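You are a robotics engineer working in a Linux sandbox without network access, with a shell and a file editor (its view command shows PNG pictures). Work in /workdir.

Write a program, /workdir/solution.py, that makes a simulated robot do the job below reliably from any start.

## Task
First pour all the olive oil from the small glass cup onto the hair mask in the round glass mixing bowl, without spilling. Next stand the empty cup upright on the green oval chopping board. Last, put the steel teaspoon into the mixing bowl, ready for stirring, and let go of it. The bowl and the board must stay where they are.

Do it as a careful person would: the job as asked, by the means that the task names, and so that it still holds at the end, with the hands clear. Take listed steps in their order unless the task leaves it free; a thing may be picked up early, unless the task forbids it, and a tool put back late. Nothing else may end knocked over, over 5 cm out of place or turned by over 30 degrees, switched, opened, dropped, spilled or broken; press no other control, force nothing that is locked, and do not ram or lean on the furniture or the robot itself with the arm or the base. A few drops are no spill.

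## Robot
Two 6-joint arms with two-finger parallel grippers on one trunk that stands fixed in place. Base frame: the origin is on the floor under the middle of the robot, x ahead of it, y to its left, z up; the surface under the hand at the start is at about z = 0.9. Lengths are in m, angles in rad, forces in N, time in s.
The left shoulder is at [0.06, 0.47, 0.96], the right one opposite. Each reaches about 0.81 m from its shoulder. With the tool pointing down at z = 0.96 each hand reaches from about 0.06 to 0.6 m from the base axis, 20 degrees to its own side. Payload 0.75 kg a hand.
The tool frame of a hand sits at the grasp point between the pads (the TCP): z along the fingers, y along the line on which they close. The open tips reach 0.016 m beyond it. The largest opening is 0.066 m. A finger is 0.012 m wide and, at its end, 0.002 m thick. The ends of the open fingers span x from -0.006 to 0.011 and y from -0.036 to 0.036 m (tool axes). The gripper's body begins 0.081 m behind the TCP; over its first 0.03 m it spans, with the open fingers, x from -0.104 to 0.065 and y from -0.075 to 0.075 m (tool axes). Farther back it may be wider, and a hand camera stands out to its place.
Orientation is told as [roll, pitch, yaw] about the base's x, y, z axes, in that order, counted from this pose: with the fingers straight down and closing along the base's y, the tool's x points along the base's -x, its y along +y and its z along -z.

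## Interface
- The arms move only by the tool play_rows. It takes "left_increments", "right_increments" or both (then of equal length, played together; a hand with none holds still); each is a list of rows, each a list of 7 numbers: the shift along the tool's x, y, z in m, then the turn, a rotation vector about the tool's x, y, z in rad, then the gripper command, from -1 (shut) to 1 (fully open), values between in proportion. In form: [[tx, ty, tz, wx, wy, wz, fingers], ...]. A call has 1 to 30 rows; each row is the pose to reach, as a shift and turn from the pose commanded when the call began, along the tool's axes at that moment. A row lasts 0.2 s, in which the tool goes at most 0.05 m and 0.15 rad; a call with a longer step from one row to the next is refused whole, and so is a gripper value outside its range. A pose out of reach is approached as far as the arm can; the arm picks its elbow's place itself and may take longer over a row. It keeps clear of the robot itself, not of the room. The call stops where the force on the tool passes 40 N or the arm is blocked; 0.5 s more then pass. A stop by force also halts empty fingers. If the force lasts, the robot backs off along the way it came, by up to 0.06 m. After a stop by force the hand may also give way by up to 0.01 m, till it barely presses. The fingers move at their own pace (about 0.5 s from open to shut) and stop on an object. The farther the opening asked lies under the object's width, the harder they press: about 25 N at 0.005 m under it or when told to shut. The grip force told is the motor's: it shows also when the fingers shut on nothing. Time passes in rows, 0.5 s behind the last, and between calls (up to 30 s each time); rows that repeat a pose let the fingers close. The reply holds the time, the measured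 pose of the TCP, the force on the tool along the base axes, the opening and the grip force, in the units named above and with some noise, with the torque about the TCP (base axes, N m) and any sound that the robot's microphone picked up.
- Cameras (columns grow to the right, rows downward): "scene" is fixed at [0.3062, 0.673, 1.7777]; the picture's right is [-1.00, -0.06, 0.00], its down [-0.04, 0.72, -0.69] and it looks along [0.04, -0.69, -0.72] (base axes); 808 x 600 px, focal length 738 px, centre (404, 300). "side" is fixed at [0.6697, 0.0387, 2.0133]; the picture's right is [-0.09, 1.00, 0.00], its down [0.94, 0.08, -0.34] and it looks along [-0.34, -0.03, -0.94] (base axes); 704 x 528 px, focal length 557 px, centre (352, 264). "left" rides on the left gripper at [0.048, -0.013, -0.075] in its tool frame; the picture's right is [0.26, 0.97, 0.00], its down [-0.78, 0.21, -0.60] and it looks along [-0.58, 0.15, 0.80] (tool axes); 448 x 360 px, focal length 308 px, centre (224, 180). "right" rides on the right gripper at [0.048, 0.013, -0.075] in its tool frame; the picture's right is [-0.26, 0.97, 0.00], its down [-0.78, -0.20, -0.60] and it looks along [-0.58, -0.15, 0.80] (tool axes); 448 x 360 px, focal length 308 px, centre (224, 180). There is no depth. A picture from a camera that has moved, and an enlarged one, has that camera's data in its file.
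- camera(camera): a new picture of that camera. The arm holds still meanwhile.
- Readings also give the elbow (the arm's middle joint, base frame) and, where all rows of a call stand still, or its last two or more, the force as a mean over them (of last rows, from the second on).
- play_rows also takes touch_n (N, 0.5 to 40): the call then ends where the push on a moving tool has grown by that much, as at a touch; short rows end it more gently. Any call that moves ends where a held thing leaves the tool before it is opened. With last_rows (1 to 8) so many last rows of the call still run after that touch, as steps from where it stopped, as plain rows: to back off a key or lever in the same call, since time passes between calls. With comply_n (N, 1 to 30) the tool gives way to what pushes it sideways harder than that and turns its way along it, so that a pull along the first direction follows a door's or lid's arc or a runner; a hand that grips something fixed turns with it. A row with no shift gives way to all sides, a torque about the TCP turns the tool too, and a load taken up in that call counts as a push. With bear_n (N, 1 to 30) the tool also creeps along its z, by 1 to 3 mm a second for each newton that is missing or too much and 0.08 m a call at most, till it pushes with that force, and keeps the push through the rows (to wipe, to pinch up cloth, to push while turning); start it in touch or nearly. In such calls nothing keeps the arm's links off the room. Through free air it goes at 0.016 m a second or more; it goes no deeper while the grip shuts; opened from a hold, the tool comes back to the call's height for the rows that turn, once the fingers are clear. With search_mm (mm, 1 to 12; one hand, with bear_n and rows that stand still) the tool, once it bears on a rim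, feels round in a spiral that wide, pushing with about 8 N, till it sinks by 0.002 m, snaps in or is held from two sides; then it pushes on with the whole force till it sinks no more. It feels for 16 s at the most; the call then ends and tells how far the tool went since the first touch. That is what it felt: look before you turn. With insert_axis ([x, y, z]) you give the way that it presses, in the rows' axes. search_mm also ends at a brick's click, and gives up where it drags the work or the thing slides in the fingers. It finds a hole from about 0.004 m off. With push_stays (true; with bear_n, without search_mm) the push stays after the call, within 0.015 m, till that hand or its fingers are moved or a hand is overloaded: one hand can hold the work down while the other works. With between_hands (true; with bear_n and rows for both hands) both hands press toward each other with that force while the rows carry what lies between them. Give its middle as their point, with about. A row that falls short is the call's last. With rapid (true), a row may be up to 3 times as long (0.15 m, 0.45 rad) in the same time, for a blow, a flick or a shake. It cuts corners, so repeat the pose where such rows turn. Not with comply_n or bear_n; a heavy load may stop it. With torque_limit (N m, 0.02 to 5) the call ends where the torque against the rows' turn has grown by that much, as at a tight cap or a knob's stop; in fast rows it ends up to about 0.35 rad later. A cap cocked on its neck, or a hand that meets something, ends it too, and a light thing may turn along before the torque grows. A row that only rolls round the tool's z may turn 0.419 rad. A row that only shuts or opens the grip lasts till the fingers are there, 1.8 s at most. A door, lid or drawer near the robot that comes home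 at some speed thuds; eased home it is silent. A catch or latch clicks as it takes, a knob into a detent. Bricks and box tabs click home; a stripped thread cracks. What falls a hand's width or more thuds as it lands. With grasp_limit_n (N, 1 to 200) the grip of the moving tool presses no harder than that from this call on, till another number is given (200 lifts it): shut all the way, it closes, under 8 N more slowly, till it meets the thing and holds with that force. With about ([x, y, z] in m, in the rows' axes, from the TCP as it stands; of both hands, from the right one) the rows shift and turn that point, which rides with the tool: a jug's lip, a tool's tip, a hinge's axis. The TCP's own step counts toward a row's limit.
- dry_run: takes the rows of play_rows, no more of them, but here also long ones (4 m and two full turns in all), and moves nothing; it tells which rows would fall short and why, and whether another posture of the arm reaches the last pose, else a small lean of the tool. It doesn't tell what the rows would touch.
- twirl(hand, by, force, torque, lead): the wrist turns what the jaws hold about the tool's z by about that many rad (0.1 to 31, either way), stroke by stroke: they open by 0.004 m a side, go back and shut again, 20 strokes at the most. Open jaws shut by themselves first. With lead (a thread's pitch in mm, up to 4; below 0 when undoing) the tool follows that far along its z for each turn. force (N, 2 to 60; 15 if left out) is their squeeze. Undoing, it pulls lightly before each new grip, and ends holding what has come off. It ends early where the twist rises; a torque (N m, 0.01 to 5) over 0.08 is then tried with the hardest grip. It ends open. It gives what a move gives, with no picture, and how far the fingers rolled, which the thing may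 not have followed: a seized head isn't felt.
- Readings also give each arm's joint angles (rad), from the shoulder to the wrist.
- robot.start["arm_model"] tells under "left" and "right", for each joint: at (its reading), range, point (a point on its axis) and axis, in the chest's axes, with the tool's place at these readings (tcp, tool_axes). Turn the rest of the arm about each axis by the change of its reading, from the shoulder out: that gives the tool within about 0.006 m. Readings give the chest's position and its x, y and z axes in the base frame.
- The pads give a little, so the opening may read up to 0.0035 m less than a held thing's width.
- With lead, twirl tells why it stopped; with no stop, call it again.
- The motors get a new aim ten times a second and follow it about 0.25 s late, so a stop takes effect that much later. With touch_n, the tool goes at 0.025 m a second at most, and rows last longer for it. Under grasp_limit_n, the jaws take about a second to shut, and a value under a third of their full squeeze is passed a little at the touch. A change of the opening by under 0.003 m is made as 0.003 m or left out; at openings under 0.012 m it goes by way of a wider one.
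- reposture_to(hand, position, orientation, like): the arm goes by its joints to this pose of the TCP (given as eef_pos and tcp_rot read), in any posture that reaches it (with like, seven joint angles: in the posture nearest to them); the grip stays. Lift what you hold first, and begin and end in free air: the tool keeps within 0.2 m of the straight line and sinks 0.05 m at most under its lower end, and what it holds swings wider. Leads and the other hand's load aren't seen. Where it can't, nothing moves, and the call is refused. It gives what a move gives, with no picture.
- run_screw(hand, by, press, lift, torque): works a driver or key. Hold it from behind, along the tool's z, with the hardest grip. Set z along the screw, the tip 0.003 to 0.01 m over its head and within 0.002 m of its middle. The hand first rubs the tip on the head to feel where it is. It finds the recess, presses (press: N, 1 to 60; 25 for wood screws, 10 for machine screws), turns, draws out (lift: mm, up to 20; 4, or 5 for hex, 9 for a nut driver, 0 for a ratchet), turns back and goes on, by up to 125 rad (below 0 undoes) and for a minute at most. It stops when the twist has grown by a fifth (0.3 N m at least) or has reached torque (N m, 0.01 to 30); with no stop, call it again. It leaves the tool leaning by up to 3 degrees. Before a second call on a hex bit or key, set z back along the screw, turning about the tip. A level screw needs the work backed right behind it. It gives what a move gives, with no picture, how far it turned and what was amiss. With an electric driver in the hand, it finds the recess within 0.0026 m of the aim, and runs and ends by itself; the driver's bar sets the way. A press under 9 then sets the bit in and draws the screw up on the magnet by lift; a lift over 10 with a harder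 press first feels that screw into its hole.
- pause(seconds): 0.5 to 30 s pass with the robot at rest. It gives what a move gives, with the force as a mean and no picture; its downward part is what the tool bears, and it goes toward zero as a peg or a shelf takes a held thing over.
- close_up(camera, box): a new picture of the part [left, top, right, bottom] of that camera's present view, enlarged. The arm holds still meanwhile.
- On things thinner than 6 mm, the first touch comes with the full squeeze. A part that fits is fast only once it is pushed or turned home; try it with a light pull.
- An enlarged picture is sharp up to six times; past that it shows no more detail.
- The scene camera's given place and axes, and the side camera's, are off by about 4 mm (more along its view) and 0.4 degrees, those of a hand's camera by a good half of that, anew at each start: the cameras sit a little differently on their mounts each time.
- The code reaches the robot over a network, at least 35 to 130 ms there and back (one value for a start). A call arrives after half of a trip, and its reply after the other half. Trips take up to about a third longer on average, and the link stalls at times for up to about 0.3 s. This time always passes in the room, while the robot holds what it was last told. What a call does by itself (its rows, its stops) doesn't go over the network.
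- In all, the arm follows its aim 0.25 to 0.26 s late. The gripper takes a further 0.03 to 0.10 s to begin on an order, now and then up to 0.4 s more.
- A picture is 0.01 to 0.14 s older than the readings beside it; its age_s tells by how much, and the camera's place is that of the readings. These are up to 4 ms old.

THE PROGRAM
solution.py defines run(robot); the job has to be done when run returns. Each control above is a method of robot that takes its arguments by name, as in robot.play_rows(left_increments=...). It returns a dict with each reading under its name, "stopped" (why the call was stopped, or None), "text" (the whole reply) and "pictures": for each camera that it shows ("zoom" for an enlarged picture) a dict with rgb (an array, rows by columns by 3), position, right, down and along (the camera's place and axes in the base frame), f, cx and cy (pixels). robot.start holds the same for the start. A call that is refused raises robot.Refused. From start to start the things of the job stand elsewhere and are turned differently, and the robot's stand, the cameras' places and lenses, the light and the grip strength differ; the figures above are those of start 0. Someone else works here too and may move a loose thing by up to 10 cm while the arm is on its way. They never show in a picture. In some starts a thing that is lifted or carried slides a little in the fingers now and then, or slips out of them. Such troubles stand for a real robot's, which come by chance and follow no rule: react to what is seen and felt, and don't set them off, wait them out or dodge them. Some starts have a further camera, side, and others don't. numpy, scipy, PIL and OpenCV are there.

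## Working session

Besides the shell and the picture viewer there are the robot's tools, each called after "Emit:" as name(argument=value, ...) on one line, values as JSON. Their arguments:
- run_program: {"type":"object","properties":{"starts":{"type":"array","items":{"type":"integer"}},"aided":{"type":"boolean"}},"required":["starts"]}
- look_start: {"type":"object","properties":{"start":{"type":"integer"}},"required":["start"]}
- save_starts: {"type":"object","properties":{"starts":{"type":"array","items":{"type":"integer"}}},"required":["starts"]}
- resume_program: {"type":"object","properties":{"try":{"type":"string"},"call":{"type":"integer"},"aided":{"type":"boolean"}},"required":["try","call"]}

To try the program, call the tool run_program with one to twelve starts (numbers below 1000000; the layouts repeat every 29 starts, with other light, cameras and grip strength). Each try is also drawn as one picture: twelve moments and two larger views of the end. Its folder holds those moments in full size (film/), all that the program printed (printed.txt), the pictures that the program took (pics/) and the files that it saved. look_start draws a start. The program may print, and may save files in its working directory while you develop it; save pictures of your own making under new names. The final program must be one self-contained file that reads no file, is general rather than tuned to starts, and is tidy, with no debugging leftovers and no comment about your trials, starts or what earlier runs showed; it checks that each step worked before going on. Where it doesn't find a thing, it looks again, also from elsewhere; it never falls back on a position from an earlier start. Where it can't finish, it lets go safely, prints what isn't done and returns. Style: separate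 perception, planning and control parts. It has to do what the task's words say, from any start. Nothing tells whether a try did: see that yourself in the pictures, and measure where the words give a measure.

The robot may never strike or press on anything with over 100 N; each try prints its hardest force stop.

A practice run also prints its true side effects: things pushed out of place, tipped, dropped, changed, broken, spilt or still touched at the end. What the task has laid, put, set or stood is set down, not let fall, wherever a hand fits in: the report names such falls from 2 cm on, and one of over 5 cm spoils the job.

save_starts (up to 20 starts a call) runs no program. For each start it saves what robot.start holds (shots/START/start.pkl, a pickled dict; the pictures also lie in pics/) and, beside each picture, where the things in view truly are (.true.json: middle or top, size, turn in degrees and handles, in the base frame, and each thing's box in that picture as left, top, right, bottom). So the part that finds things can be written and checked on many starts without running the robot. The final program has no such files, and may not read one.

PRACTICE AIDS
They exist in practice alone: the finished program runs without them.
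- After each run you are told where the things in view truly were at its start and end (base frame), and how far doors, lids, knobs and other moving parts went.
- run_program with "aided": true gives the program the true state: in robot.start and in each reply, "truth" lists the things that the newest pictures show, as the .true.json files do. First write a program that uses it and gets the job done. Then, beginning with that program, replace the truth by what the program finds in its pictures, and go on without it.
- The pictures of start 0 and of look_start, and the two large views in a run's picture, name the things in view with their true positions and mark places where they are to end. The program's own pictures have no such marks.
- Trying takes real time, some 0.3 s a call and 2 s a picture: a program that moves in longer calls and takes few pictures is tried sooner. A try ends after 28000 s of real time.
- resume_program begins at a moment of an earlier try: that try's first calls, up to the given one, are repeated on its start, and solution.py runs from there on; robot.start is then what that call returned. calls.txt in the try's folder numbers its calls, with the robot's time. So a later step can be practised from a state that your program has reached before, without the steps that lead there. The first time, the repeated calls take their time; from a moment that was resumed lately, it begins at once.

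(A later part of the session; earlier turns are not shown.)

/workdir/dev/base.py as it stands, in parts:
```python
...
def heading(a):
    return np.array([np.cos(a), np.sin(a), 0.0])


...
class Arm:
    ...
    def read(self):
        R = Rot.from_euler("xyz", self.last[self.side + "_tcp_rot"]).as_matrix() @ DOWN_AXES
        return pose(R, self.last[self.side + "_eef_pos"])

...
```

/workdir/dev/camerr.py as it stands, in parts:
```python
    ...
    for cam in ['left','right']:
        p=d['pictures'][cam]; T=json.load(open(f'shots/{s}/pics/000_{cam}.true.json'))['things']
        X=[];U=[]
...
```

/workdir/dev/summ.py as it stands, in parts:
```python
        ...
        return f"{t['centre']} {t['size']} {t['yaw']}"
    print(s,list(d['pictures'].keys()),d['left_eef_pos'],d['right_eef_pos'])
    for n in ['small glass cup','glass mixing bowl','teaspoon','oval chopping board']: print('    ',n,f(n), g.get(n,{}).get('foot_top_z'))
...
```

Emit:
run_program(starts=[0,1,2,4,6,8,12,15], aided=true)

```text
start 0: the program ran to its end; ended at 43 s after 40 calls; force stops 0; side effects: none; picture: runs/005_start0/film.png
truly, at the start (base frame, m): small glass cup middle [0.392, 0.056, 0.925], turned -1.0 degrees; glass mixing bowl middle [0.424, -0.084, 0.936], turned 3.0 degrees; green chopping board top [0.485, 0.24, 0.905], turned 0.0 degrees; teaspoon middle [0.443, -0.383, 0.907], turned -7.0 degrees; probe thermometer middle [0.525, -0.64, 0.907], turned -90.0 degrees; piece of avocado middle [0.571, 0.516, 0.917], turned -150.0 degrees; piece of avocado middle [0.565, 0.563, 0.915], turned -70.0 degrees; inner ring knob middle [0.621, -0.444, 0.958], turned to 0.0 degrees (shut 0.0, open 150.0); oval chopping board middle [0.47, 0.238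, 0.902], turned 0.0 degrees; piece of avocado middle [0.605, 0.545, 0.917], turned -15.0 degrees; side plate middle [0.6, 0.54, 0.91], turned -90.0 degrees; piece of avocado middle [0.622, 0.505, 0.917], turned 60.0 degrees; piece of avocado middle [0.614, 0.583, 0.919], turned 140.0 degrees; piece of avocado middle [0.646, 0.535, 0.917], turned -80.0 degrees; outer ring knob middle [0.591, -0.742, 0.958], turned to 0.0 degrees (shut 0.0, open 150.0); slice of banana middle [0.585, 0.713, 0.915], turned -11.0 degrees
truly, at the end (base frame, m): small glass cup middle [0.392, 0.056, 0.925], turned -1.0 degrees; glass mixing bowl middle [0.424, -0.084, 0.936], turned 3.0 degrees; green chopping board top [0.485, 0.24, 0.905], turned 0.0 degrees; teaspoon middle [0.443, -0.383, 0.907], turned -7.0 degrees; blender jug middle [0.661, -0.217, 1.011], turned -15.0 degrees; piece of avocado middle [0.571, 0.516, 0.917], turned -150.0 degrees; piece of avocado middle [0.565, 0.563, 0.915], turned -70.0 degrees; oval chopping board middle [0.47, 0.238, 0.902], turned 0.0 degrees; inner ring knob middle [0.621, -0.444, 0.958], turned to 0.0 degrees (shut 0.0, open 150.0); piece of avocado middle [0.605, 0.545, 0.917], turned -15.0 degrees; side plate middle [0.6, 0.54, 0.91], turned -90.0 degrees; piece of avocado middle [0.622, 0.505, 0.917], turned 60.0 degrees; piece of avocado middle [0.614, 0.583, 0.919], turned 140.0 degrees; piece of avocado middle [0.646, 0.535, 0.917], turned -80.0 degrees
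truly, parts that move: inner ring knob turns from 0 (shut) to 150 (open) degrees: 0 at the start, 0 to 0 on the way, 0 at the end; outer ring knob turns from 0 (shut) to 150 (open) degrees: 0 at the start, 0 to 0 on the way, 0 at the end
cup_far 6 [ 0.46 -0.89  1.49  0.08 -0.    1.3   0.  ] [-0.001  -0.0005 -0.0001]
cup_steep 9 [ 0.49 -0.89  1.18 -0.09 -0.    1.18  0.  ] [ 0.0005 -0.0011 -0.0008]
cup_look 12 [ 0.43 -0.74  1.29 -0.27 -0.34  0.83  0.27] [ 0.0004  0.0003 -0.0011]
cup_near 15 [ 0.45 -0.7   1.16 -0.31 -0.37  0.81  0.33] [ 0.0008  0.0007 -0.0011]
cup_up 18 [ 0.47 -0.71  1.31 -0.08 -0.31  1.02  0.23] [-0.0004 -0.0006 -0.    ]
bowl_left 21 [ 0.54 -0.99  1.09  0.14  0.    1.26 -0.  ] [ 0.001  -0.0009  0.0003]
spoon_far 25 [0.43 0.22 1.61 0.04 0.   1.52 0.  ] [-0.0005  0.0007  0.    ]
spoon_look 28 [ 0.51  0.19  1.12 -0.01  0.    1.56 -2.83] [-0.0026  0.0009 -0.0001]
spoon_near 31 [ 0.43  0.24  1.29 -0.28  0.    1.3  -2.78] [-0.001   0.0004  0.0005]
bowl_right 36 [ 0.48  0.81  1.44  0.1  -0.    1.33  0.  ] [-0.0001  0.0014 -0.0001]
bowl_right2 39 [ 0.37  0.81  1.62 -0.2   0.    0.67 -0.  ] [-0.0005  0.0004 -0.0004]

start 1: the program ran to its end; ended at 37 s after 39 calls; force stops 0; side effects: none; picture: runs/005_start1/film.png
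truly, at the start (base frame, m): small glass cup middle [0.532, 0.1, 0.925], turned -113.0 degrees; glass mixing bowl middle [0.47, -0.05, 0.936], turned -90.0 degrees; green chopping board top [0.485, 0.29, 0.905], turned 0.0 degrees; teaspoon middle [0.325, -0.262, 0.907], turned 172.0 degrees; probe thermometer middle [0.525, -0.59, 0.907], turned -90.0 degrees; oval chopping board middle [0.47, 0.288, 0.902], turned 0.0 degrees; piece of avocado middle [0.571, 0.566, 0.917], turned -150.0 degrees; inner ring knob middle [0.621, -0.394, 0.958], turned to 0.0 degrees (shut 0.0, open 150.0); piece of avocado middle [0.565, 0.613, 0.915], turned -70.0 degrees; side plate middle [0.6, 0.59, 0.91], turned -90.0 degrees; piece of avocado middle [0.605, 0.595, 0.917], turned -15.0 degrees; piece of avocado middle [0.622, 0.555, 0.917], turned 60.0 degrees; outer ring knob middle [0.591, -0.692, 0.958], turned to 0.0 degrees (shut 0.0, open 150.0); piece of avocado middle [0.614, 0.633, 0.919], turned 140.0 degrees; piece of avocado middle [0.646, 0.585, 0.917], turned -80.0 degrees
truly, at the end (base frame, m): small glass cup middle [0.532, 0.1, 0.925], turned -113.0 degrees; glass mixing bowl middle [0.47, -0.05, 0.936], turned -90.0 degrees; green chopping board top [0.485, 0.29, 0.905], turned 0.0 degrees; teaspoon middle [0.325, -0.262, 0.907], turned 172.0 degrees; blender jug middle [0.661, -0.167, 1.011], turned -15.0 degrees; oval chopping board middle [0.47, 0.288, 0.902], turned 0.0 degrees; inner ring knob middle [0.621, -0.394, 0.958], turned to 0.0 degrees (shut 0.0, open 150.0); piece of avocado middle [0.571, 0.566, 0.917], turned -150.0 degrees; piece of avocado middle [0.565, 0.613, 0.915], turned -70.0 degrees; side plate middle [0.6, 0.59, 0.91],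 turned -90.0 degrees; piece of avocado middle [0.605, 0.595, 0.917], turned -15.0 degrees; piece of avocado middle [0.622, 0.555, 0.917], turned 60.0 degrees; piece of avocado middle [0.614, 0.633, 0.919], turned 140.0 degrees; piece of avocado middle [0.646, 0.585, 0.917], turned -80.0 degrees
truly, parts that move: inner ring knob turns from 0 (shut) to 150 (open) degrees: 0 at the start, 0 to 0 on the way, 0 at the end; outer ring knob turns from 0 (shut) to 150 (open) degrees: 0 at the start, 0 to 0 on the way, 0 at the end; blender speed dial turns from 0 (shut) to 100 (open) degrees: 0 at the start, 0 to 0 on the way, 0 at the end; blender drive coupling turns from 0 (shut) to 360 (open) degrees: -0 at the start, -0 to -0 on the way, -0 at the end
cup_far 6 [ 0.51 -0.66  1.25  0.13 -0.    1.35  0.  ] [ 0.0004 -0.0003  0.0002]
cup_steep 9 [ 0.55 -0.66  0.93  0.04  0.    1.31  0.  ] [ 0.0022 -0.0011 -0.0004]
cup_look 12 [ 0.49 -0.54  1.06 -0.18 -0.3   0.91  0.2 ] [0.0001 0.0007 0.0012]
cup_near 15 [ 0.51 -0.5   0.94 -0.19 -0.32  0.91  0.25] [ 0.0007  0.     -0.0007]
cup_up 18 [ 0.52 -0.51  1.08  0.01 -0.28  1.1   0.17] [0.0006 0.0002 0.0002]
bowl_left 21 [ 0.54 -0.9   1.1   0.14 -0.    1.26  0.  ] [-0.0002  0.0007 -0.0001]
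spoon_far 24 [0.39 0.67 1.79 0.07 0.   1.54 0.  ] [ 0.0009 -0.0012  0.0024]
spoon_look 28 [ 0.41  0.76  1.53 -0.11  0.    1.46  0.9 ] [ 0.0003  0.0008 -0.0003]
spoon_near 30 [ 0.41  0.62  1.37 -0.3   0.01  1.25  0.76] [-0.0003  0.0001  0.0029]
bowl_right 35 [ 0.52  0.8   1.25  0.15  0.    1.37 -0.  ] [-0.      0.0015 -0.0013]
bowl_right2 38 [ 0.42  0.8   1.44 -0.19  0.    0.68 -0.  ] [-0.0003 -0.0006 -0.0002]

start 2: the program ran to its end; ended at 40 s after 39 calls; force stops 0; side effects: none; picture: runs/005_start2/film.png
truly, at the start (base frame, m): small glass cup middle [0.479, 0.155, 0.925], turned -63.0 degrees; glass mixing bowl middle [0.407, -0.024, 0.936], turned 85.0 degrees; green chopping board top [0.485, 0.34, 0.905], turned 0.0 degrees; teaspoon middle [0.326, -0.212, 0.907], turned 145.0 degrees; oval chopping board middle [0.47, 0.338, 0.902], turned 0.0 degrees; probe thermometer middle [0.525, -0.54, 0.907], turned -90.0 degrees; outer ring knob middle [0.591, -0.642, 0.958], turned to 0.0 degrees (shut 0.0, open 150.0); piece of avocado middle [0.571, 0.616, 0.917], turned -150.0 degrees; inner ring knob middle [0.621, -0.344, 0.958], turned to 0.0 degrees (shut 0.0, open 150.0); piece of avocado middle [0.565, 0.663, 0.915], turned -70.0 degrees; piece of avocado middle [0.622, 0.605, 0.917], turned 60.0 degrees; side plate middle [0.6, 0.64, 0.91], turned -90.0 degrees; piece of avocado middle [0.605, 0.645, 0.917], turned -15.0 degrees
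truly, at the end (base frame, m): small glass cup middle [0.479, 0.155, 0.925], turned -63.0 degrees; glass mixing bowl middle [0.407, -0.024, 0.936], turned 85.0 degrees; green chopping board top [0.485, 0.34, 0.905], turned 0.0 degrees; teaspoon middle [0.326, -0.212, 0.907], turned 145.0 degrees; oval chopping board middle [0.47, 0.338, 0.902], turned 0.0 degrees; blender jug middle [0.661, -0.117, 1.011], turned -15.0 degrees; inner ring knob middle [0.621, -0.344, 0.958], turned to 0.0 degrees (shut 0.0, open 150.0); piece of avocado middle [0.571, 0.616, 0.917], turned -150.0 degrees; piece of avocado middle [0.565, 0.663, 0.915], turned -70.0 degrees; piece of avocado middle [0.622, 0.605, 0.917], turned 60.0 degrees; side plate middle [0.6, 0.64, 0.91], turned -90.0 degrees; piece of avocado middle [0.605, 0.645, 0.917], turned -15.0 degrees; probe thermometer middle [0.525, -0.54, 0.907], turned -90.0 degrees
truly, parts that move: outer ring knob turns from 0 (shut) to 150 (open) degrees: 0 at the start, 0 to 0 on the way, 0 at the end; inner ring knob turns from 0 (shut) to 150 (open) degrees: 0 at the start, 0 to 0 on the way, 0 at the end; blender speed dial turns from 0 (shut) to 100 (open) degrees: 0 at the start, 0 to 0 on the way, 0 at the end
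cup_far 6 [ 0.46 -0.64  1.51  0.08  0.    1.3   0.  ] [ 0.      0.0002 -0.0008]
cup_steep 9 [ 0.48 -0.64  1.2  -0.1   0.    1.17  0.  ] [ 0.0019 -0.0011  0.0005]
cup_look 12 [ 0.43 -0.49  1.31 -0.27 -0.34  0.83  0.27] [0.0003 0.0005 0.    ]
cup_near 15 [ 0.44 -0.45  1.18 -0.31 -0.38  0.8   0.34] [-0.0001 -0.0004 -0.0009]
cup_up 18 [ 0.46 -0.45  1.33 -0.08 -0.32  1.02  0.24] [-0.0005  0.0002  0.0007]
bowl_left 20 [ 0.49 -0.96  1.31  0.06  0.    1.18  0.  ] [ 0.0009  0.0015 -0.0019]
spoon_far 24 [ 0.42  0.77  1.68  0.05  0.    1.52 -0.  ] [-0.0005  0.0007  0.0004]
spoon_look 27 [ 0.46  0.88  1.35 -0.09  0.    1.48  1.49] [ 0.0018  0.0006 -0.0008]
spoon_near 30 [ 0.43  0.72  1.29 -0.28 -0.    1.29  1.33] [ 0.0001 -0.0001 -0.0008]
bowl_right 35 [0.5  0.91 1.32 0.13 0.   1.35 0.  ] [ 0.0002  0.0028 -0.0064]
bowl_right2 38 [ 0.4   0.91  1.51 -0.2   0.    0.67  0.  ] [ 0.      0.0002 -0.0008]

start 4: the program ran to its end; ended at 45 s after 39 calls; force stops 0; side effects: none; picture: runs/005_start4/film.png
truly, at the start (base frame, m): small glass cup middle [0.45, 0.145, 0.925], turned -4.0 degrees; glass mixing bowl middle [0.47, 0.0, 0.936], turned -90.0 degrees; green chopping board top [0.485, 0.34, 0.905], turned 0.0 degrees; teaspoon middle [0.43, -0.282, 0.907], turned 15.0 degrees; oval chopping board middle [0.47, 0.338, 0.902], turned 0.0 degrees; probe thermometer middle [0.525, -0.54, 0.907], turned -90.0 degrees; piece of avocado middle [0.571, 0.616, 0.917], turned -150.0 degrees; outer ring knob middle [0.591, -0.642, 0.958], turned to 0.0 degrees (shut 0.0, open 150.0); inner ring knob middle [0.621, -0.344, 0.958], turned to 0.0 degrees (shut 0.0, open 150.0); piece of avocado middle [0.565, 0.663, 0.915], turned -70.0 degrees; piece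 of avocado middle [0.622, 0.605, 0.917], turned 60.0 degrees; side plate middle [0.6, 0.64, 0.91], turned -90.0 degrees; piece of avocado middle [0.605, 0.645, 0.917], turned -15.0 degrees
truly, at the end (base frame, m): small glass cup middle [0.45, 0.145, 0.925], turned -4.0 degrees; glass mixing bowl middle [0.47, 0.0, 0.936], turned -90.0 degrees; green chopping board top [0.485, 0.34, 0.905], turned 0.0 degrees; teaspoon middle [0.43, -0.282, 0.907], turned 15.0 degrees; blender jug middle [0.661, -0.117, 1.011], turned -15.0 degrees; oval chopping board middle [0.47, 0.338, 0.902], turned 0.0 degrees; inner ring knob middle [0.621, -0.344, 0.958], turned to 0.0 degrees (shut 0.0, open 150.0); probe thermometer middle [0.525, -0.54, 0.907], turned -90.0 degrees
truly, parts that move: outer ring knob turns from 0 (shut) to 150 (open) degrees: 0 at the start, 0 to 0 on the way, 0 at the end; inner ring knob turns from 0 (shut) to 150 (open) degrees: 0 at the start, 0 to 0 on the way, 0 at the end; blender speed dial turns from 0 (shut) to 100 (open) degrees: 0 at the start, 0 to 0 on the way, 0 at the end
cup_far 6 [ 0.45 -0.69  1.56  0.08  0.    1.3  -0.  ] [-0.0001 -0.0002 -0.0011]
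cup_steep 9 [ 0.47 -0.69  1.26 -0.12  0.    1.15 -0.  ] [ 0.0002 -0.0003 -0.0013]
cup_look 12 [ 0.41 -0.53  1.36 -0.28 -0.35  0.82  0.29] [0.0002 0.0007 0.0003]
cup_near 15 [ 0.43 -0.49  1.23 -0.33 -0.39  0.78  0.36] [0.0028 0.0002 0.0006]
cup_up 18 [ 0.45 -0.5   1.39 -0.09 -0.32  1.01  0.25] [-0.0004  0.0002 -0.0009]
bowl_left 21 [ 0.51 -0.85  1.24  0.08 -0.    1.2   0.  ] [-0.0005 -0.0004 -0.0004]
spoon_far 24 [ 0.45  0.47  1.53  0.04 -0.    1.52  0.  ] [-0.0007 -0.0011  0.0023]
spoon_look 27 [ 0.53  0.44  1.04  0.03  0.    1.6  -2.83] [-0.0028 -0.0001 -0.001 ]
spoon_near 30 [ 0.45  0.48  1.22 -0.25 -0.    1.32 -2.79] [ 0.0006 -0.0002 -0.0009]
bowl_right 35 [ 0.55  0.85  1.1   0.21  0.    1.43 -0.  ] [ 0.0004  0.0012 -0.0018]
bowl_right2 38 [ 0.45  0.85  1.32 -0.17  0.    0.7   0.  ] [-0.001   0.0003 -0.0019]

start 6: the program ran to its end; ended at 39 s after 41 calls; force stops 0; side effects: none; picture: runs/005_start6/film.png
truly, at the start (base frame, m): small glass cup middle [0.46, 0.139, 0.925], turned 87.0 degrees; glass mixing bowl middle [0.47, 0.0, 0.936], turned -90.0 degrees; green chopping board top [0.485, 0.34, 0.905], turned 0.0 degrees; teaspoon middle [0.308, -0.113, 0.907], turned -120.0 degrees; oval chopping board middle [0.47, 0.338, 0.902], turned 0.0 degrees; probe thermometer middle [0.525, -0.54, 0.907], turned -90.0 degrees; piece of avocado middle [0.571, 0.616, 0.917], turned -150.0 degrees; outer ring knob middle [0.591, -0.642, 0.958], turned to 0.0 degrees (shut 0.0, open 150.0); inner ring knob middle [0.621, -0.344, 0.958], turned to 0.0 degrees (shut 0.0, open 150.0); piece of avocado middle [0.565, 0.663, 0.915], turned -70.0 degrees; piece of avocado middle [0.622, 0.605, 0.917], turned 60.0 degrees; side plate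 middle [0.6, 0.64, 0.91], turned -90.0 degrees; piece of avocado middle [0.605, 0.645, 0.917], turned -15.0 degrees
truly, at the end (base frame, m): small glass cup middle [0.46, 0.139, 0.925], turned 87.0 degrees; glass mixing bowl middle [0.47, 0.0, 0.936], turned -90.0 degrees; green chopping board top [0.485, 0.34, 0.905], turned 0.0 degrees; teaspoon middle [0.308, -0.113, 0.907], turned -120.0 degrees; blender jug middle [0.661, -0.117, 1.011], turned -15.0 degrees; oval chopping board middle [0.47, 0.338, 0.902], turned 0.0 degrees; inner ring knob middle [0.621, -0.344, 0.958], turned to 0.0 degrees (shut 0.0, open 150.0); piece of avocado middle [0.571, 0.616, 0.917], turned -150.0 degrees; piece of avocado middle [0.565, 0.663, 0.915], turned -70.0 degrees; piece of avocado middle [0.622, 0.605, 0.917], turned 60.0 degrees; side plate middle [0.6, 0.64, 0.91], turned -90.0 degrees; piece of avocado middle [0.605, 0.645, 0.917], turned -15.0 degrees; probe thermometer middle [0.525, -0.54, 0.907], turned -90.0 degrees
truly, parts that move: outer ring knob turns from 0 (shut) to 150 (open) degrees: 0 at the start, 0 to 0 on the way, 0 at the end; inner ring knob turns from 0 (shut) to 150 (open) degrees: 0 at the start, 0 to 0 on the way, 0 at the end; blender speed dial turns from 0 (shut) to 100 (open) degrees: 0 at the start, 0 to 0 on the way, 0 at the end
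cup_far 6 [ 0.45 -0.69  1.53  0.08  0.    1.3  -0.  ] [-0.0002 -0.0015  0.    ]
cup_steep 9 [ 0.48 -0.69  1.22 -0.1   0.    1.17  0.  ] [ 0.0001  0.0001 -0.0011]
cup_look 12 [ 0.42 -0.53  1.32 -0.28 -0.35  0.82  0.28] [0.0001 0.0011 0.0007]
cup_near 15 [ 0.44 -0.5   1.2  -0.32 -0.38  0.79  0.35] [ 0.0003 -0.     -0.0001]
cup_up 18 [ 0.46 -0.5   1.35 -0.09 -0.32  1.01  0.24] [ 0.0003 -0.0007 -0.0003]
bowl_left 21 [ 0.51 -0.85  1.24  0.08 -0.    1.2   0.  ] [-0.0003 -0.0004 -0.0002]
spoon_far 25 [ 0.46  0.96  1.47  0.05 -0.    1.52  0.  ] [-0.0001  0.0004 -0.0004]
spoon_look 29 [ 0.48  0.96  1.26 -0.06  0.    1.51 -0.09] [ 0.0003  0.0003 -0.0017]
spoon_near 32 [ 0.5   0.96  1.05 -0.18  0.01  1.36 -0.09] [ 0.0006  0.0013 -0.0006]
bowl_right 37 [ 0.55  0.85  1.1   0.21  0.    1.43 -0.  ] [ 0.0023  0.0018 -0.0037]
bowl_right2 40 [ 0.45  0.85  1.32 -0.17 -0.    0.7   0.  ] [-0.0009 -0.0005 -0.0003]

start 8: the program ran to its end; ended at 39 s after 40 calls; force stops 0; side effects: none; picture: runs/005_start8/film.png
truly, at the start (base frame, m): small glass cup middle [0.515, 0.102, 0.925], turned 10.0 degrees; glass mixing bowl middle [0.52, -0.05, 0.936], turned -90.0 degrees; green chopping board top [0.535, 0.29, 0.905], turned 0.0 degrees; teaspoon middle [0.431, -0.293, 0.907], turned -129.0 degrees; probe thermometer middle [0.575, -0.59, 0.907], turned -90.0 degrees; oval chopping board middle [0.52, 0.288, 0.902], turned 0.0 degrees; piece of avocado middle [0.621, 0.566, 0.917], turned -150.0 degrees; piece of avocado middle [0.615, 0.613, 0.915], turned -70.0 degrees; inner ring knob middle [0.671, -0.394, 0.958], turned to 0.0 degrees (shut 0.0, open 150.0); side plate middle [0.65, 0.59, 0.91], turned -90.0 degrees; piece of avocado middle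 [0.655, 0.595, 0.917], turned -15.0 degrees
truly, at the end (base frame, m): small glass cup middle [0.515, 0.102, 0.925], turned 10.0 degrees; glass mixing bowl middle [0.52, -0.05, 0.936], turned -90.0 degrees; green chopping board top [0.535, 0.29, 0.905], turned 0.0 degrees; teaspoon middle [0.431, -0.293, 0.907], turned -129.0 degrees; blender jug middle [0.711, -0.167, 1.011], turned -15.0 degrees; inner ring knob middle [0.671, -0.394, 0.958], turned to 0.0 degrees (shut 0.0, open 150.0); oval chopping board middle [0.52, 0.288, 0.902], turned 0.0 degrees; piece of avocado middle [0.621, 0.566, 0.917], turned -150.0 degrees; piece of avocado middle [0.615, 0.613, 0.915], turned -70.0 degrees; side plate middle [0.65, 0.59, 0.91], turned -90.0 degrees; probe thermometer middle [0.575, -0.59, 0.907], turned -90.0 degrees; piece of avocado middle [0.655, 0.595, 0.917], turned -15.0 degrees; piece of avocado middle [0.672, 0.555, 0.917], turned 60.0 degrees
truly, parts that move: inner ring knob turns from 0 (shut) to 150 (open) degrees: 0 at the start, 0 to 0 on the way, 0 at the end; blender speed dial turns from 0 (shut) to 100 (open) degrees: 0 at the start, 0 to 0 on the way, 0 at the end
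cup_far 6 [ 0.5  -0.68  1.3   0.11  0.    1.33  0.  ] [-0.0002 -0.0018 -0.0009]
cup_steep 9 [ 0.53 -0.68  0.99  0.    0.    1.28  0.  ] [ 0.0004  0.0009 -0.0007]
cup_look 12 [ 0.48 -0.55  1.11 -0.2  -0.31  0.89  0.22] [ 0.0003  0.0002 -0.0008]
cup_near 15 [ 0.5  -0.51  0.99 -0.22 -0.33  0.88  0.27] [ 0.0003 -0.0002 -0.0006]
cup_up 18 [ 0.51 -0.52  1.13 -0.01 -0.29  1.08  0.19] [ 0.0007 -0.0007  0.0002]
bowl_left 21 [ 0.56 -0.85  0.96  0.21  0.    1.34  0.  ] [ 0.0011 -0.0008  0.0012]
spoon_far 24 [ 0.44  0.44  1.55  0.04 -0.    1.52  0.  ] [ 0.     -0.0017  0.0024]
spoon_look 28 [ 0.46  0.4   1.32 -0.08  0.    1.49 -0.49] [-0.0001 -0.0012  0.0002]
spoon_near 31 [ 0.47  0.46  1.13 -0.22  0.    1.33 -0.43] [-0.0005  0.0007  0.    ]
bowl_right 36 [ 0.55  0.74  1.11  0.21  0.    1.43 -0.  ] [-0.      0.001  -0.0006]
bowl_right2 39 [ 0.45  0.74  1.32 -0.17  0.    0.7   0.  ] [-0.0008  0.0002 -0.0005]

start 12: the program ran to its end; ended at 47 s after 41 calls; force stops 0; side effects: none; picture: runs/005_start12/film.png
truly, at the start (base frame, m): small glass cup middle [0.568, 0.093, 0.925], turned -91.0 degrees; glass mixing bowl middle [0.407, -0.027, 0.936], turned 176.0 degrees; green chopping board top [0.535, 0.29, 0.905], turned 0.0 degrees; teaspoon middle [0.47, -0.226, 0.907], turned -33.0 degrees; probe thermometer middle [0.575, -0.59, 0.907], turned -90.0 degrees; oval chopping board middle [0.52, 0.288, 0.902], turned 0.0 degrees; piece of avocado middle [0.621, 0.566, 0.917], turned -150.0 degrees; piece of avocado middle [0.615, 0.613, 0.915], turned -70.0 degrees; inner ring knob middle [0.671, -0.394, 0.958], turned to 0.0 degrees (shut 0.0, open 150.0); side plate middle [0.65, 0.59, 0.91], turned -90.0 degrees; piece of avocado middle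 [0.655, 0.595, 0.917], turned -15.0 degrees; piece of avocado middle [0.672, 0.555, 0.917], turned 60.0 degrees
truly, at the end (base frame, m): small glass cup middle [0.568, 0.093, 0.925], turned -91.0 degrees; glass mixing bowl middle [0.407, -0.027, 0.936], turned 176.0 degrees; green chopping board top [0.535, 0.29, 0.905], turned 0.0 degrees; teaspoon middle [0.47, -0.226, 0.907], turned -33.0 degrees; oval chopping board middle [0.52, 0.288, 0.902], turned 0.0 degrees; blender jug middle [0.711, -0.167, 1.011], turned -15.0 degrees; piece of avocado middle [0.621, 0.566, 0.917], turned -150.0 degrees; piece of avocado middle [0.615, 0.613, 0.915], turned -70.0 degrees; inner ring knob middle [0.671, -0.394, 0.958], turned to 0.0 degrees (shut 0.0, open 150.0); side plate middle [0.65, 0.59, 0.91], turned -90.0 degrees; piece of avocado middle [0.655, 0.595, 0.917], turned -15.0 degrees
truly, parts that move: inner ring knob turns from 0 (shut) to 150 (open) degrees: 0 at the start, 0 to 0 on the way, 0 at the end; blender speed dial turns from 0 (shut) to 100 (open) degrees: 0 at the start, 0 to 0 on the way, 0 at the end; blender drive coupling turns from 0 (shut) to 360 (open) degrees: -0 at the start, -0 to -0 on the way, -0 at the end
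cup_far 6 [ 0.54 -0.64  1.13  0.18  0.    1.4  -0.  ] [ 0.0009 -0.0003 -0.0007]
cup_steep 9 [ 0.58 -0.64  0.77  0.14  0.    1.42  0.  ] [ 0.0016  0.0008 -0.0008]
cup_look 12 [ 0.52 -0.52  0.95 -0.11 -0.28  0.97  0.17] [ 0.0006  0.0001 -0.0011]
cup_near 15 [ 0.54 -0.49  0.82 -0.11 -0.3   0.98  0.21] [0.0005 0.0006 0.    ]
cup_up 18 [ 0.55 -0.49  0.95  0.08 -0.27  1.16  0.14] [ 0.0011 -0.0013  0.0004]
bowl_left 21 [ 0.49 -0.96  1.3   0.06  0.    1.18  0.  ] [-0.0007 -0.0006 -0.0038]
spoon_far 25 [0.49 0.54 1.33 0.07 0.   1.54 0.  ] [ 0.0004  0.0014 -0.0008]
spoon_look 29 [ 0.57  0.46  0.86  0.14  0.    1.71 -2.1 ] [ 0.0007  0.     -0.0002]
spoon_near 32 [ 0.51  0.57  0.98 -0.14  0.    1.42 -2.  ] [0.0002 0.0008 0.0001]
bowl_right 37 [ 0.5   0.91  1.33  0.13 -0.    1.35  0.  ] [ 0.0001 -0.0002 -0.0004]
bowl_right2 40 [ 0.4   0.91  1.52 -0.2  -0.    0.67  0.  ] [-0.0007  0.0009 -0.0007]

start 15: the program ran to its end; ended at 39 s after 39 calls; force stops 0; side effects: none; picture: runs/005_start15/film.png
truly, at the start (base frame, m): small glass cup middle [0.528, 0.06, 0.925], turned 153.0 degrees; glass mixing bowl middle [0.47, -0.1, 0.936], turned -90.0 degrees; green chopping board top [0.485, 0.24, 0.905], turned 0.0 degrees; teaspoon middle [0.379, -0.392, 0.907], turned 151.0 degrees; probe thermometer middle [0.525, -0.64, 0.907], turned -90.0 degrees; piece of avocado middle [0.571, 0.516, 0.917], turned -150.0 degrees; piece of avocado middle [0.565, 0.563, 0.915], turned -70.0 degrees; inner ring knob middle [0.621, -0.444, 0.958], turned to 0.0 degrees (shut 0.0, open 150.0); oval chopping board middle [0.47, 0.238, 0.902], turned 0.0 degrees; piece of avocado middle [0.605, 0.545, 0.917], turned -15.0 degrees; side plate middle [0.6, 0.54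, 0.91], turned -90.0 degrees; piece of avocado middle [0.622, 0.505, 0.917], turned 60.0 degrees; piece of avocado middle [0.614, 0.583, 0.919], turned 140.0 degrees; piece of avocado middle [0.646, 0.535, 0.917], turned -80.0 degrees; slice of banana middle [0.554, 0.734, 0.915], turned 63.0 degrees; slice of banana middle [0.585, 0.713, 0.915], turned -11.0 degrees
truly, at the end (base frame, m): small glass cup middle [0.528, 0.06, 0.925], turned 153.0 degrees; glass mixing bowl middle [0.47, -0.1, 0.936], turned -90.0 degrees; green chopping board top [0.485, 0.24, 0.905], turned 0.0 degrees; teaspoon middle [0.379, -0.392, 0.907], turned 151.0 degrees; blender jug middle [0.661, -0.217, 1.011], turned -15.0 degrees; inner ring knob middle [0.621, -0.444, 0.958], turned to 0.0 degrees (shut 0.0, open 150.0); oval chopping board middle [0.47, 0.238, 0.902], turned 0.0 degrees; side plate middle [0.6, 0.54, 0.91], turned -90.0 degrees; probe thermometer middle [0.525, -0.64, 0.907], turned -90.0 degrees
truly, parts that move: inner ring knob turns from 0 (shut) to 150 (open) degrees: 0 at the start, 0 to 0 on the way, 0 at the end; outer ring knob turns from 0 (shut) to 150 (open) degrees: 0 at the start, 0 to 0 on the way, 0 at the end; blender speed dial turns from 0 (shut) to 100 (open) degrees: 0 at the start, 0 to 0 on the way, 0 at the end
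cup_far 5 [ 0.53 -0.72  1.17  0.16  0.    1.38  0.  ] [-0.0007  0.0025 -0.0013]
cup_steep 8 [ 0.57 -0.72  0.82  0.11  0.    1.38  0.  ] [ 0.0004 -0.0001 -0.0001]
cup_look 11 [ 0.51 -0.6   0.99 -0.13 -0.29  0.95  0.18] [-0.0003 -0.0005 -0.0001]
cup_near 14 [ 0.53 -0.56  0.86 -0.13 -0.31  0.96  0.22] [ 0.0011  0.0006 -0.0003]
cup_up 17 [ 0.54 -0.57  0.99  0.06 -0.27  1.14  0.15] [ 0.0007 -0.0006  0.0008]
bowl_left 20 [ 0.57 -0.95  0.92  0.24  0.    1.36  0.  ] [ 0.0005 -0.0006  0.0004]
spoon_far 23 [ 0.39  0.24  1.82  0.07 -0.    1.55  0.  ] [ 0.0018 -0.0016 -0.0009]
spoon_look 27 [ 0.4   0.33  1.57 -0.11  0.    1.46  0.84] [0.0003 0.0004 0.0001]
spoon_near 30 [ 0.4   0.2   1.39 -0.3   0.01  1.26  0.7 ] [ 0.0002  0.0001 -0.0018]
bowl_right 35 [0.49 0.73 1.37 0.12 0.   1.34 0.  ] [0.0012 0.0011 0.0008]
bowl_right2 38 [ 0.39  0.73  1.55 -0.2  -0.    0.67  0.  ] [-0.0004  0.0008  0.0003]
```

```bash
cd /workdir; cat > dev/data.py <<'E'
import pickle,glob,os,json,cv2,numpy as np
def load(run):
    L=pickle.load(open(f'{run}/log.pkl','rb'))
    files=sorted(f for f in glob.glob(f'{run}/pics/*.png') if not os.path.basename(f).startswith('000_'))
    k=0; last=L[0]
    for i,e in enumerate(L):
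        if 'left_eef_pos' in e: last=e
        e['reading']=last; e['i']=i
        for c,p in e['pictures'].items():
            if i==0: f=f'{run}/pics/000_{c}.png'
            else:
                f=files[k]; k+=1
                assert f.endswith(c+'.png'),(f,c)
            p['file']=f; p['rgb']=cv2.imread(f)[:,:,::-1].copy()
    return L
def grid(ims,cols,w,out='dev/t.png',labels=None,ar=0.8):
    o=[]
    for j,im in enumerate(ims):
        if im.ndim==2: im=np.dstack([im]*3)
        h=int(w*ar); s=min(w/im.shape[1],h/im.shape[0]); im=cv2.resize(np.ascontiguousarray(im),None,fx=s,fy=s,interpolation=cv2.INTER_AREA if s<1 else cv2.INTER_CUBIC)
        c=np.zeros((h,w,3),np.uint8); c[:im.shape[0],:im.shape[1]]=np.clip(im[:h,:w,::-1],0,255)
        if labels: cv2.putText(c,str(labels[j]),(4,14),0,0.45,(0,0,255),1)
        o.append(c)
    while len(o)%cols: o.append(o[0]*0)
    cv2.imwrite(out,np.vstack([np.hstack(o[i:i+cols]) for i in range(0,len(o),cols)]))
E
cd /workdir; python3 -c "
import sys; sys.path.insert(0,'dev')
from data import *
ims=[];lab=[]
for s in [0,4,12]:
    for e in load(f'runs/005_start{s}'):
        if e.get('tag') and e['tag'] not in ('zoom','cup_up'): ims.append(list(e['pictures'].values())[0]['rgb']); lab.append(f'{s} '+e['tag'])
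grid(ims,5,360,labels=lab)
"
```

```text
(no output)
```

View /workdir/dev/t.png

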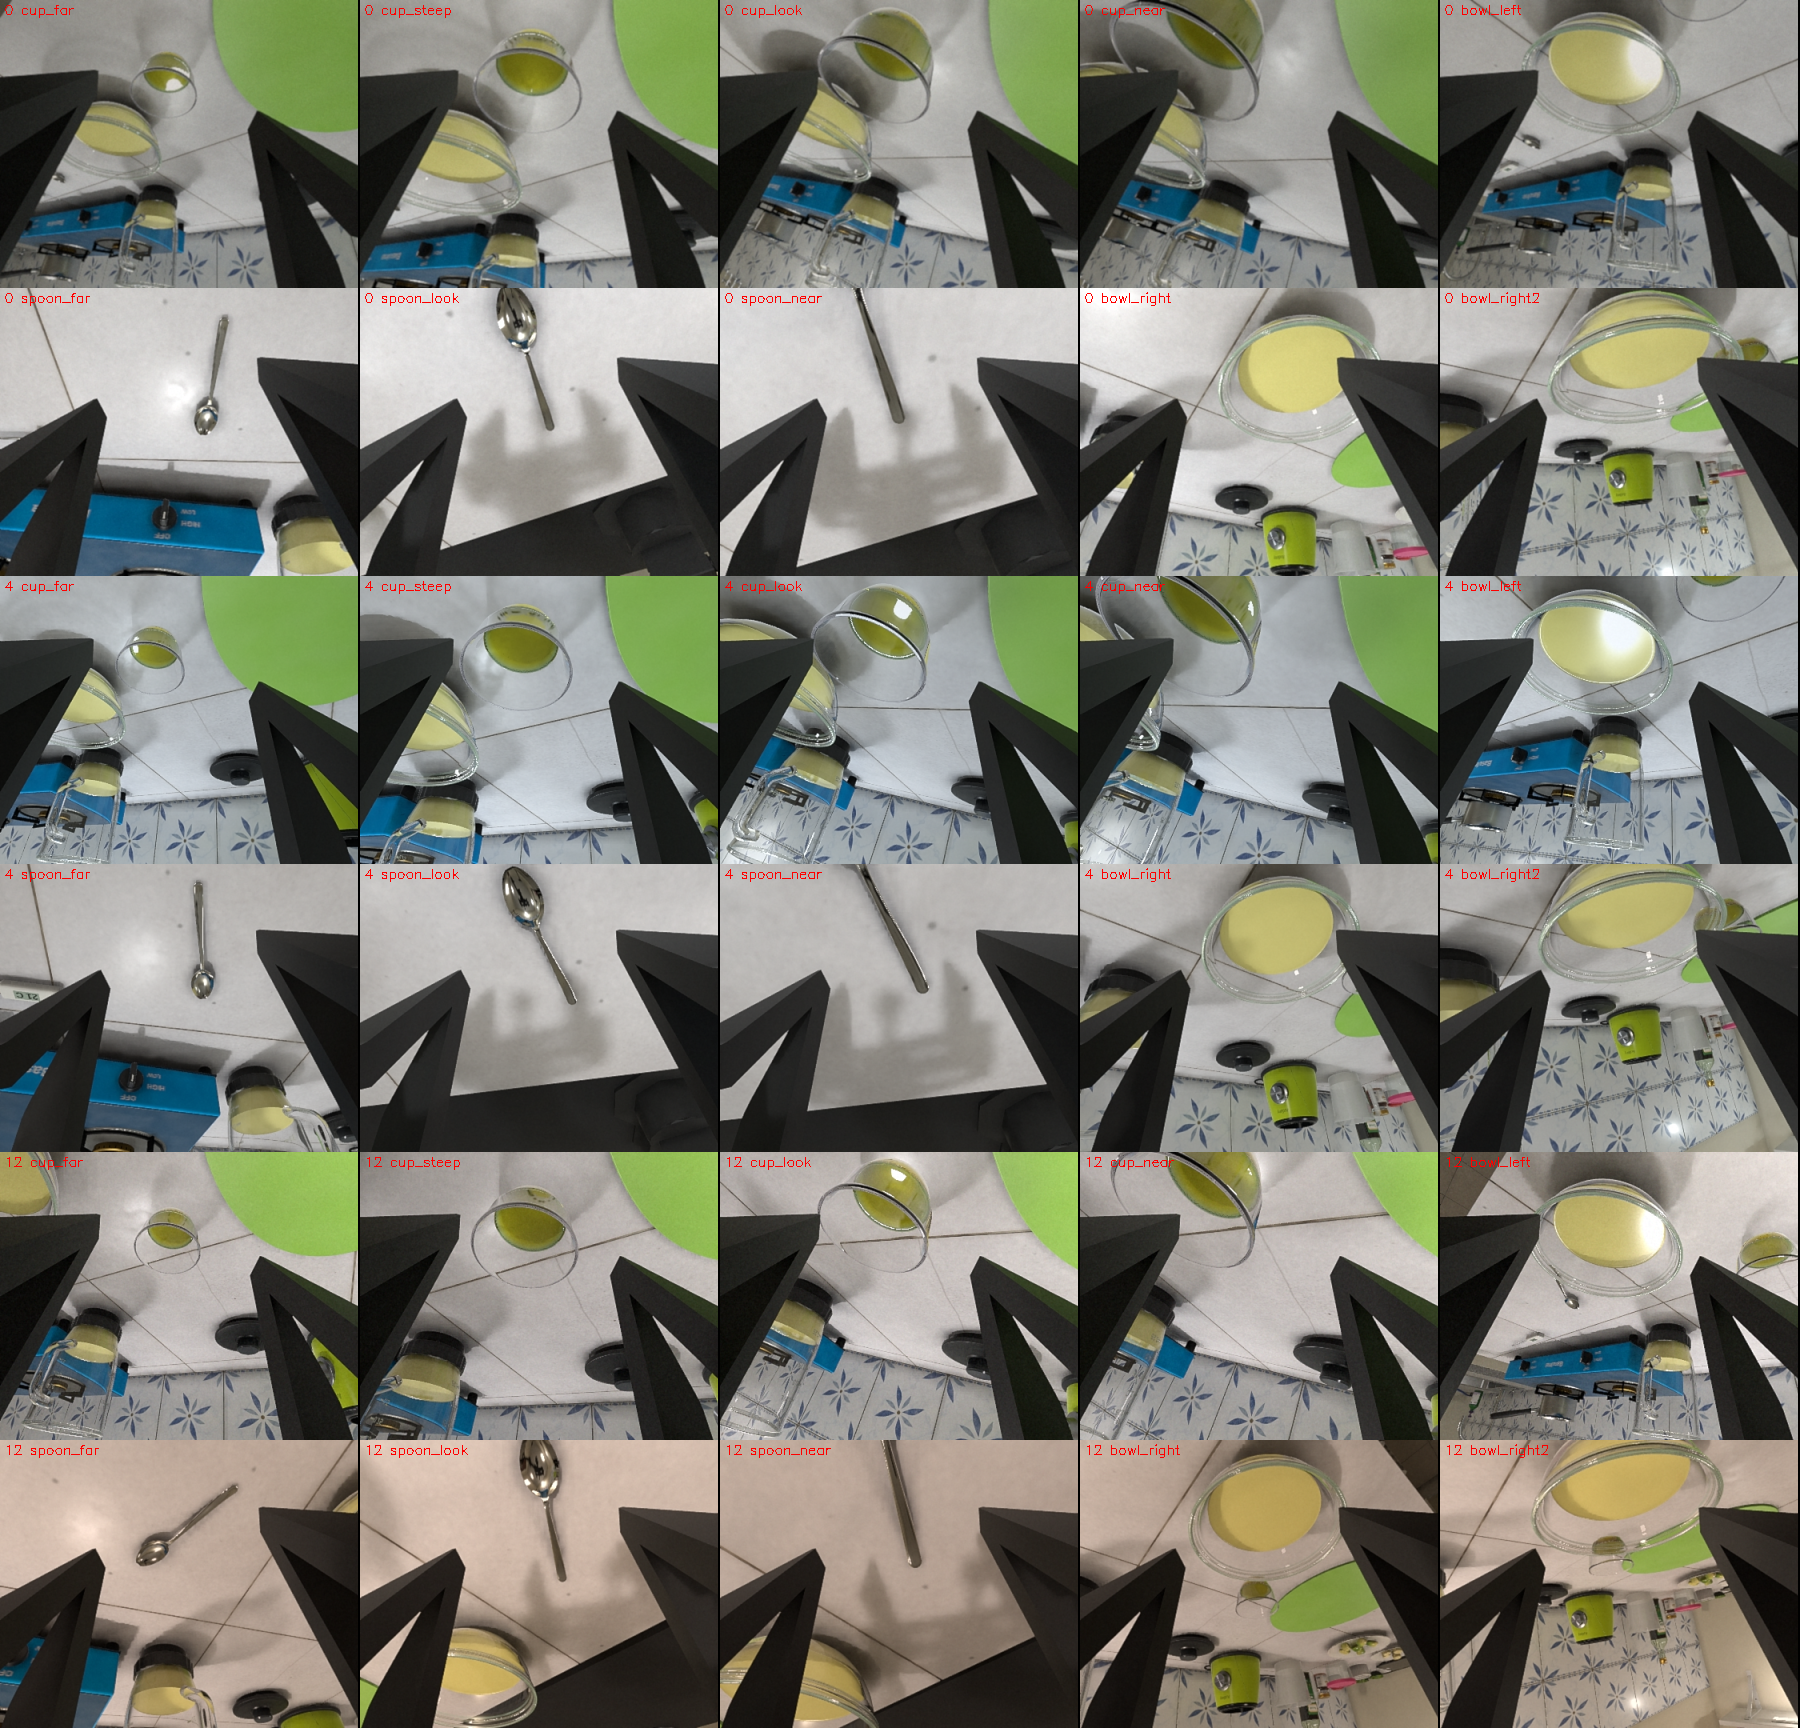

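```bash
cd /workdir; cat > dev/view.py <<'E'
TABLE_Z = 0.9
class View:
    """One picture with its camera; colours are given relative to the counter's own."""

    def __init__(self, pic, white=None):
        self.origin = np.array(pic["position"], float)
        self.axes = Rot.from_matrix(np.array([pic["right"], pic["down"], pic["along"]]).T).as_matrix()
        self.f, self.mid = pic["f"], np.array([pic["cx"] - 0.5, pic["cy"] - 0.5])
        self.raw = np.asarray(pic["rgb"], np.float32)
        self.white = self._counter_colour() if white is None else white
        self.rgb = self.raw / self.white

    def project(self, pts):
        d = (np.asarray(pts) - self.origin) @ self.axes
        return self.mid + self.f * d[..., :2] / np.maximum(d[..., 2:], 1e-3)

    def depth(self, pts):
        return (np.asarray(pts) - self.origin) @ self.axes[:, 2]

    def sample(self, image, uv):
        uv = uv.astype(np.float32)
        return cv2.remap(image, uv[..., 0], uv[..., 1], cv2.INTER_LINEAR, borderMode=cv2.BORDER_CONSTANT)

    def plan(self, image, low, high, z, step):
        xs, ys = np.arange(low[0], high[0], step), np.arange(low[1], high[1], step)
        pts = np.stack(np.broadcast_arrays(xs[:, None], ys[None, :], z), -1)
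        return self.sample(image, self.project(pts)), pts

    def _counter_colour(self):
        px = self.plan(self.raw, (0.2, -0.7), (0.8, 0.7), TABLE_Z, 0.004)[0].reshape(-1, 3)
        px = px[(px.min(1) > 0.68 * px.max(1)) & (px.min(1) > 50)]
        if len(px) < 50:
            return np.full(3, np.percentile(self.raw, 75), np.float32)
        return np.median(px[px.sum(1) >= np.percentile(px.sum(1), 30)], axis=0)
E
cat > dev/common.py <<'E'
import sys,pickle,json; sys.path.insert(0,'dev')
from data import *
def shot(s):
    d=pickle.load(open(f'shots/{s}/start.pkl','rb'))
    g={t['name']:t for t in json.load(open(f'shots/{s}/pics/000_scene.true.json'))['things']}
    return d,g
def spoon_truth(t):
    s=np.array(t['centre']);hd=np.array(t['handles'][0]);ya=np.radians(t['yaw'])
    if np.array([np.cos(ya),np.sin(ya),0])@(s-hd)<0: ya+=np.pi
    return s,ya
np.set_printoptions(precision=3,suppress=True,linewidth=200)
E
cat > dev/col.py <<'E'
exec(open('dev/base.py').read());exec(open('dev/view.py').read());exec(open('dev/common.py').read())
S={k:[] for k in ['oil','mask','board','white']}; ims=[]
for s in range(40):
    d,g=shot(s)
    for cam in ['scene','side']:
        v=View(d['pictures'][cam]); S['white'].append(v.white)
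        for k,n,z,r in [('oil','small glass cup',.914,.012),('mask','glass mixing bowl',.935,.03),('board','oval chopping board',.905,.05)]:
            c=np.array(g[n]['centre'][:2]); m=np.median(v.plan(v.rgb,c-r,c+r,z,.002)[0].reshape(-1,3),0); S[k].append([m[1],m[0]/(m[1]+1e-6),m[2]/(m[1]+1e-6)])
        if cam=='side':
            c=np.array(g['small glass cup']['centre'][:2]); ims.append(v.plan(v.rgb,c-.055,c+.055,.914,.001)[0]*180)
for k,x in S.items(): print(k); print(np.percentile(x,[0,5,25,50,75,95,100],axis=0).T)
sp=[]
for s in [0,1,2,4,6,8,12,15]:
    L=load(f'runs/005_start{s}'); g={t['name']:t for t in L[0]['truth']}; c,ya=spoon_truth(g['teaspoon'])
    for e in L:
        if e['i']==3 or e.get('tag')=='spoon_far':
            v=View(list(e['pictures'].values())[0]); a,b=np.meshgrid(np.arange(-.095,.095,.0004),np.arange(-.035,.035,.0004))
            sp.append(v.sample(v.rgb,v.project(c+a[...,None]*heading(ya)+b[...,None]*heading(ya+np.pi/2)))*180)
grid(ims,20,96,'dev/a.png',ar=1); grid(sp,4,480,'dev/b.png',ar=.37)
cv2.imwrite('dev/t.png',np.vstack([cv2.imread('dev/a.png'),cv2.imread('dev/b.png')]))
E
python3 dev/col.py
```

```text
oil
[[0.544 0.564 0.59  0.605 0.63  0.687 0.752]
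 [0.983 1.001 1.009 1.011 1.016 1.02  1.027]
 [0.164 0.187 0.216 0.232 0.255 0.647 0.761]]
mask
[[0.961 0.975 0.996 1.007 1.02  1.077 1.351]
 [0.956 1.005 1.023 1.025 1.027 1.03  1.032]
 [0.602 0.606 0.614 0.621 0.629 0.735 1.04 ]]
board
[[0.856 0.886 0.933 0.947 0.962 0.983 1.02 ]
 [0.737 0.75  0.76  0.768 0.777 0.782 0.806]
 [0.437 0.451 0.477 0.498 0.529 0.55  0.628]]
white
[[160.128 168.05  181.358 192.157 203.546 231.441 254.   ]
 [156.072 167.882 177.635 186.997 195.655 221.339 253.63 ]
 [151.109 158.12  167.904 179.465 188.677 217.884 239.791]]
```

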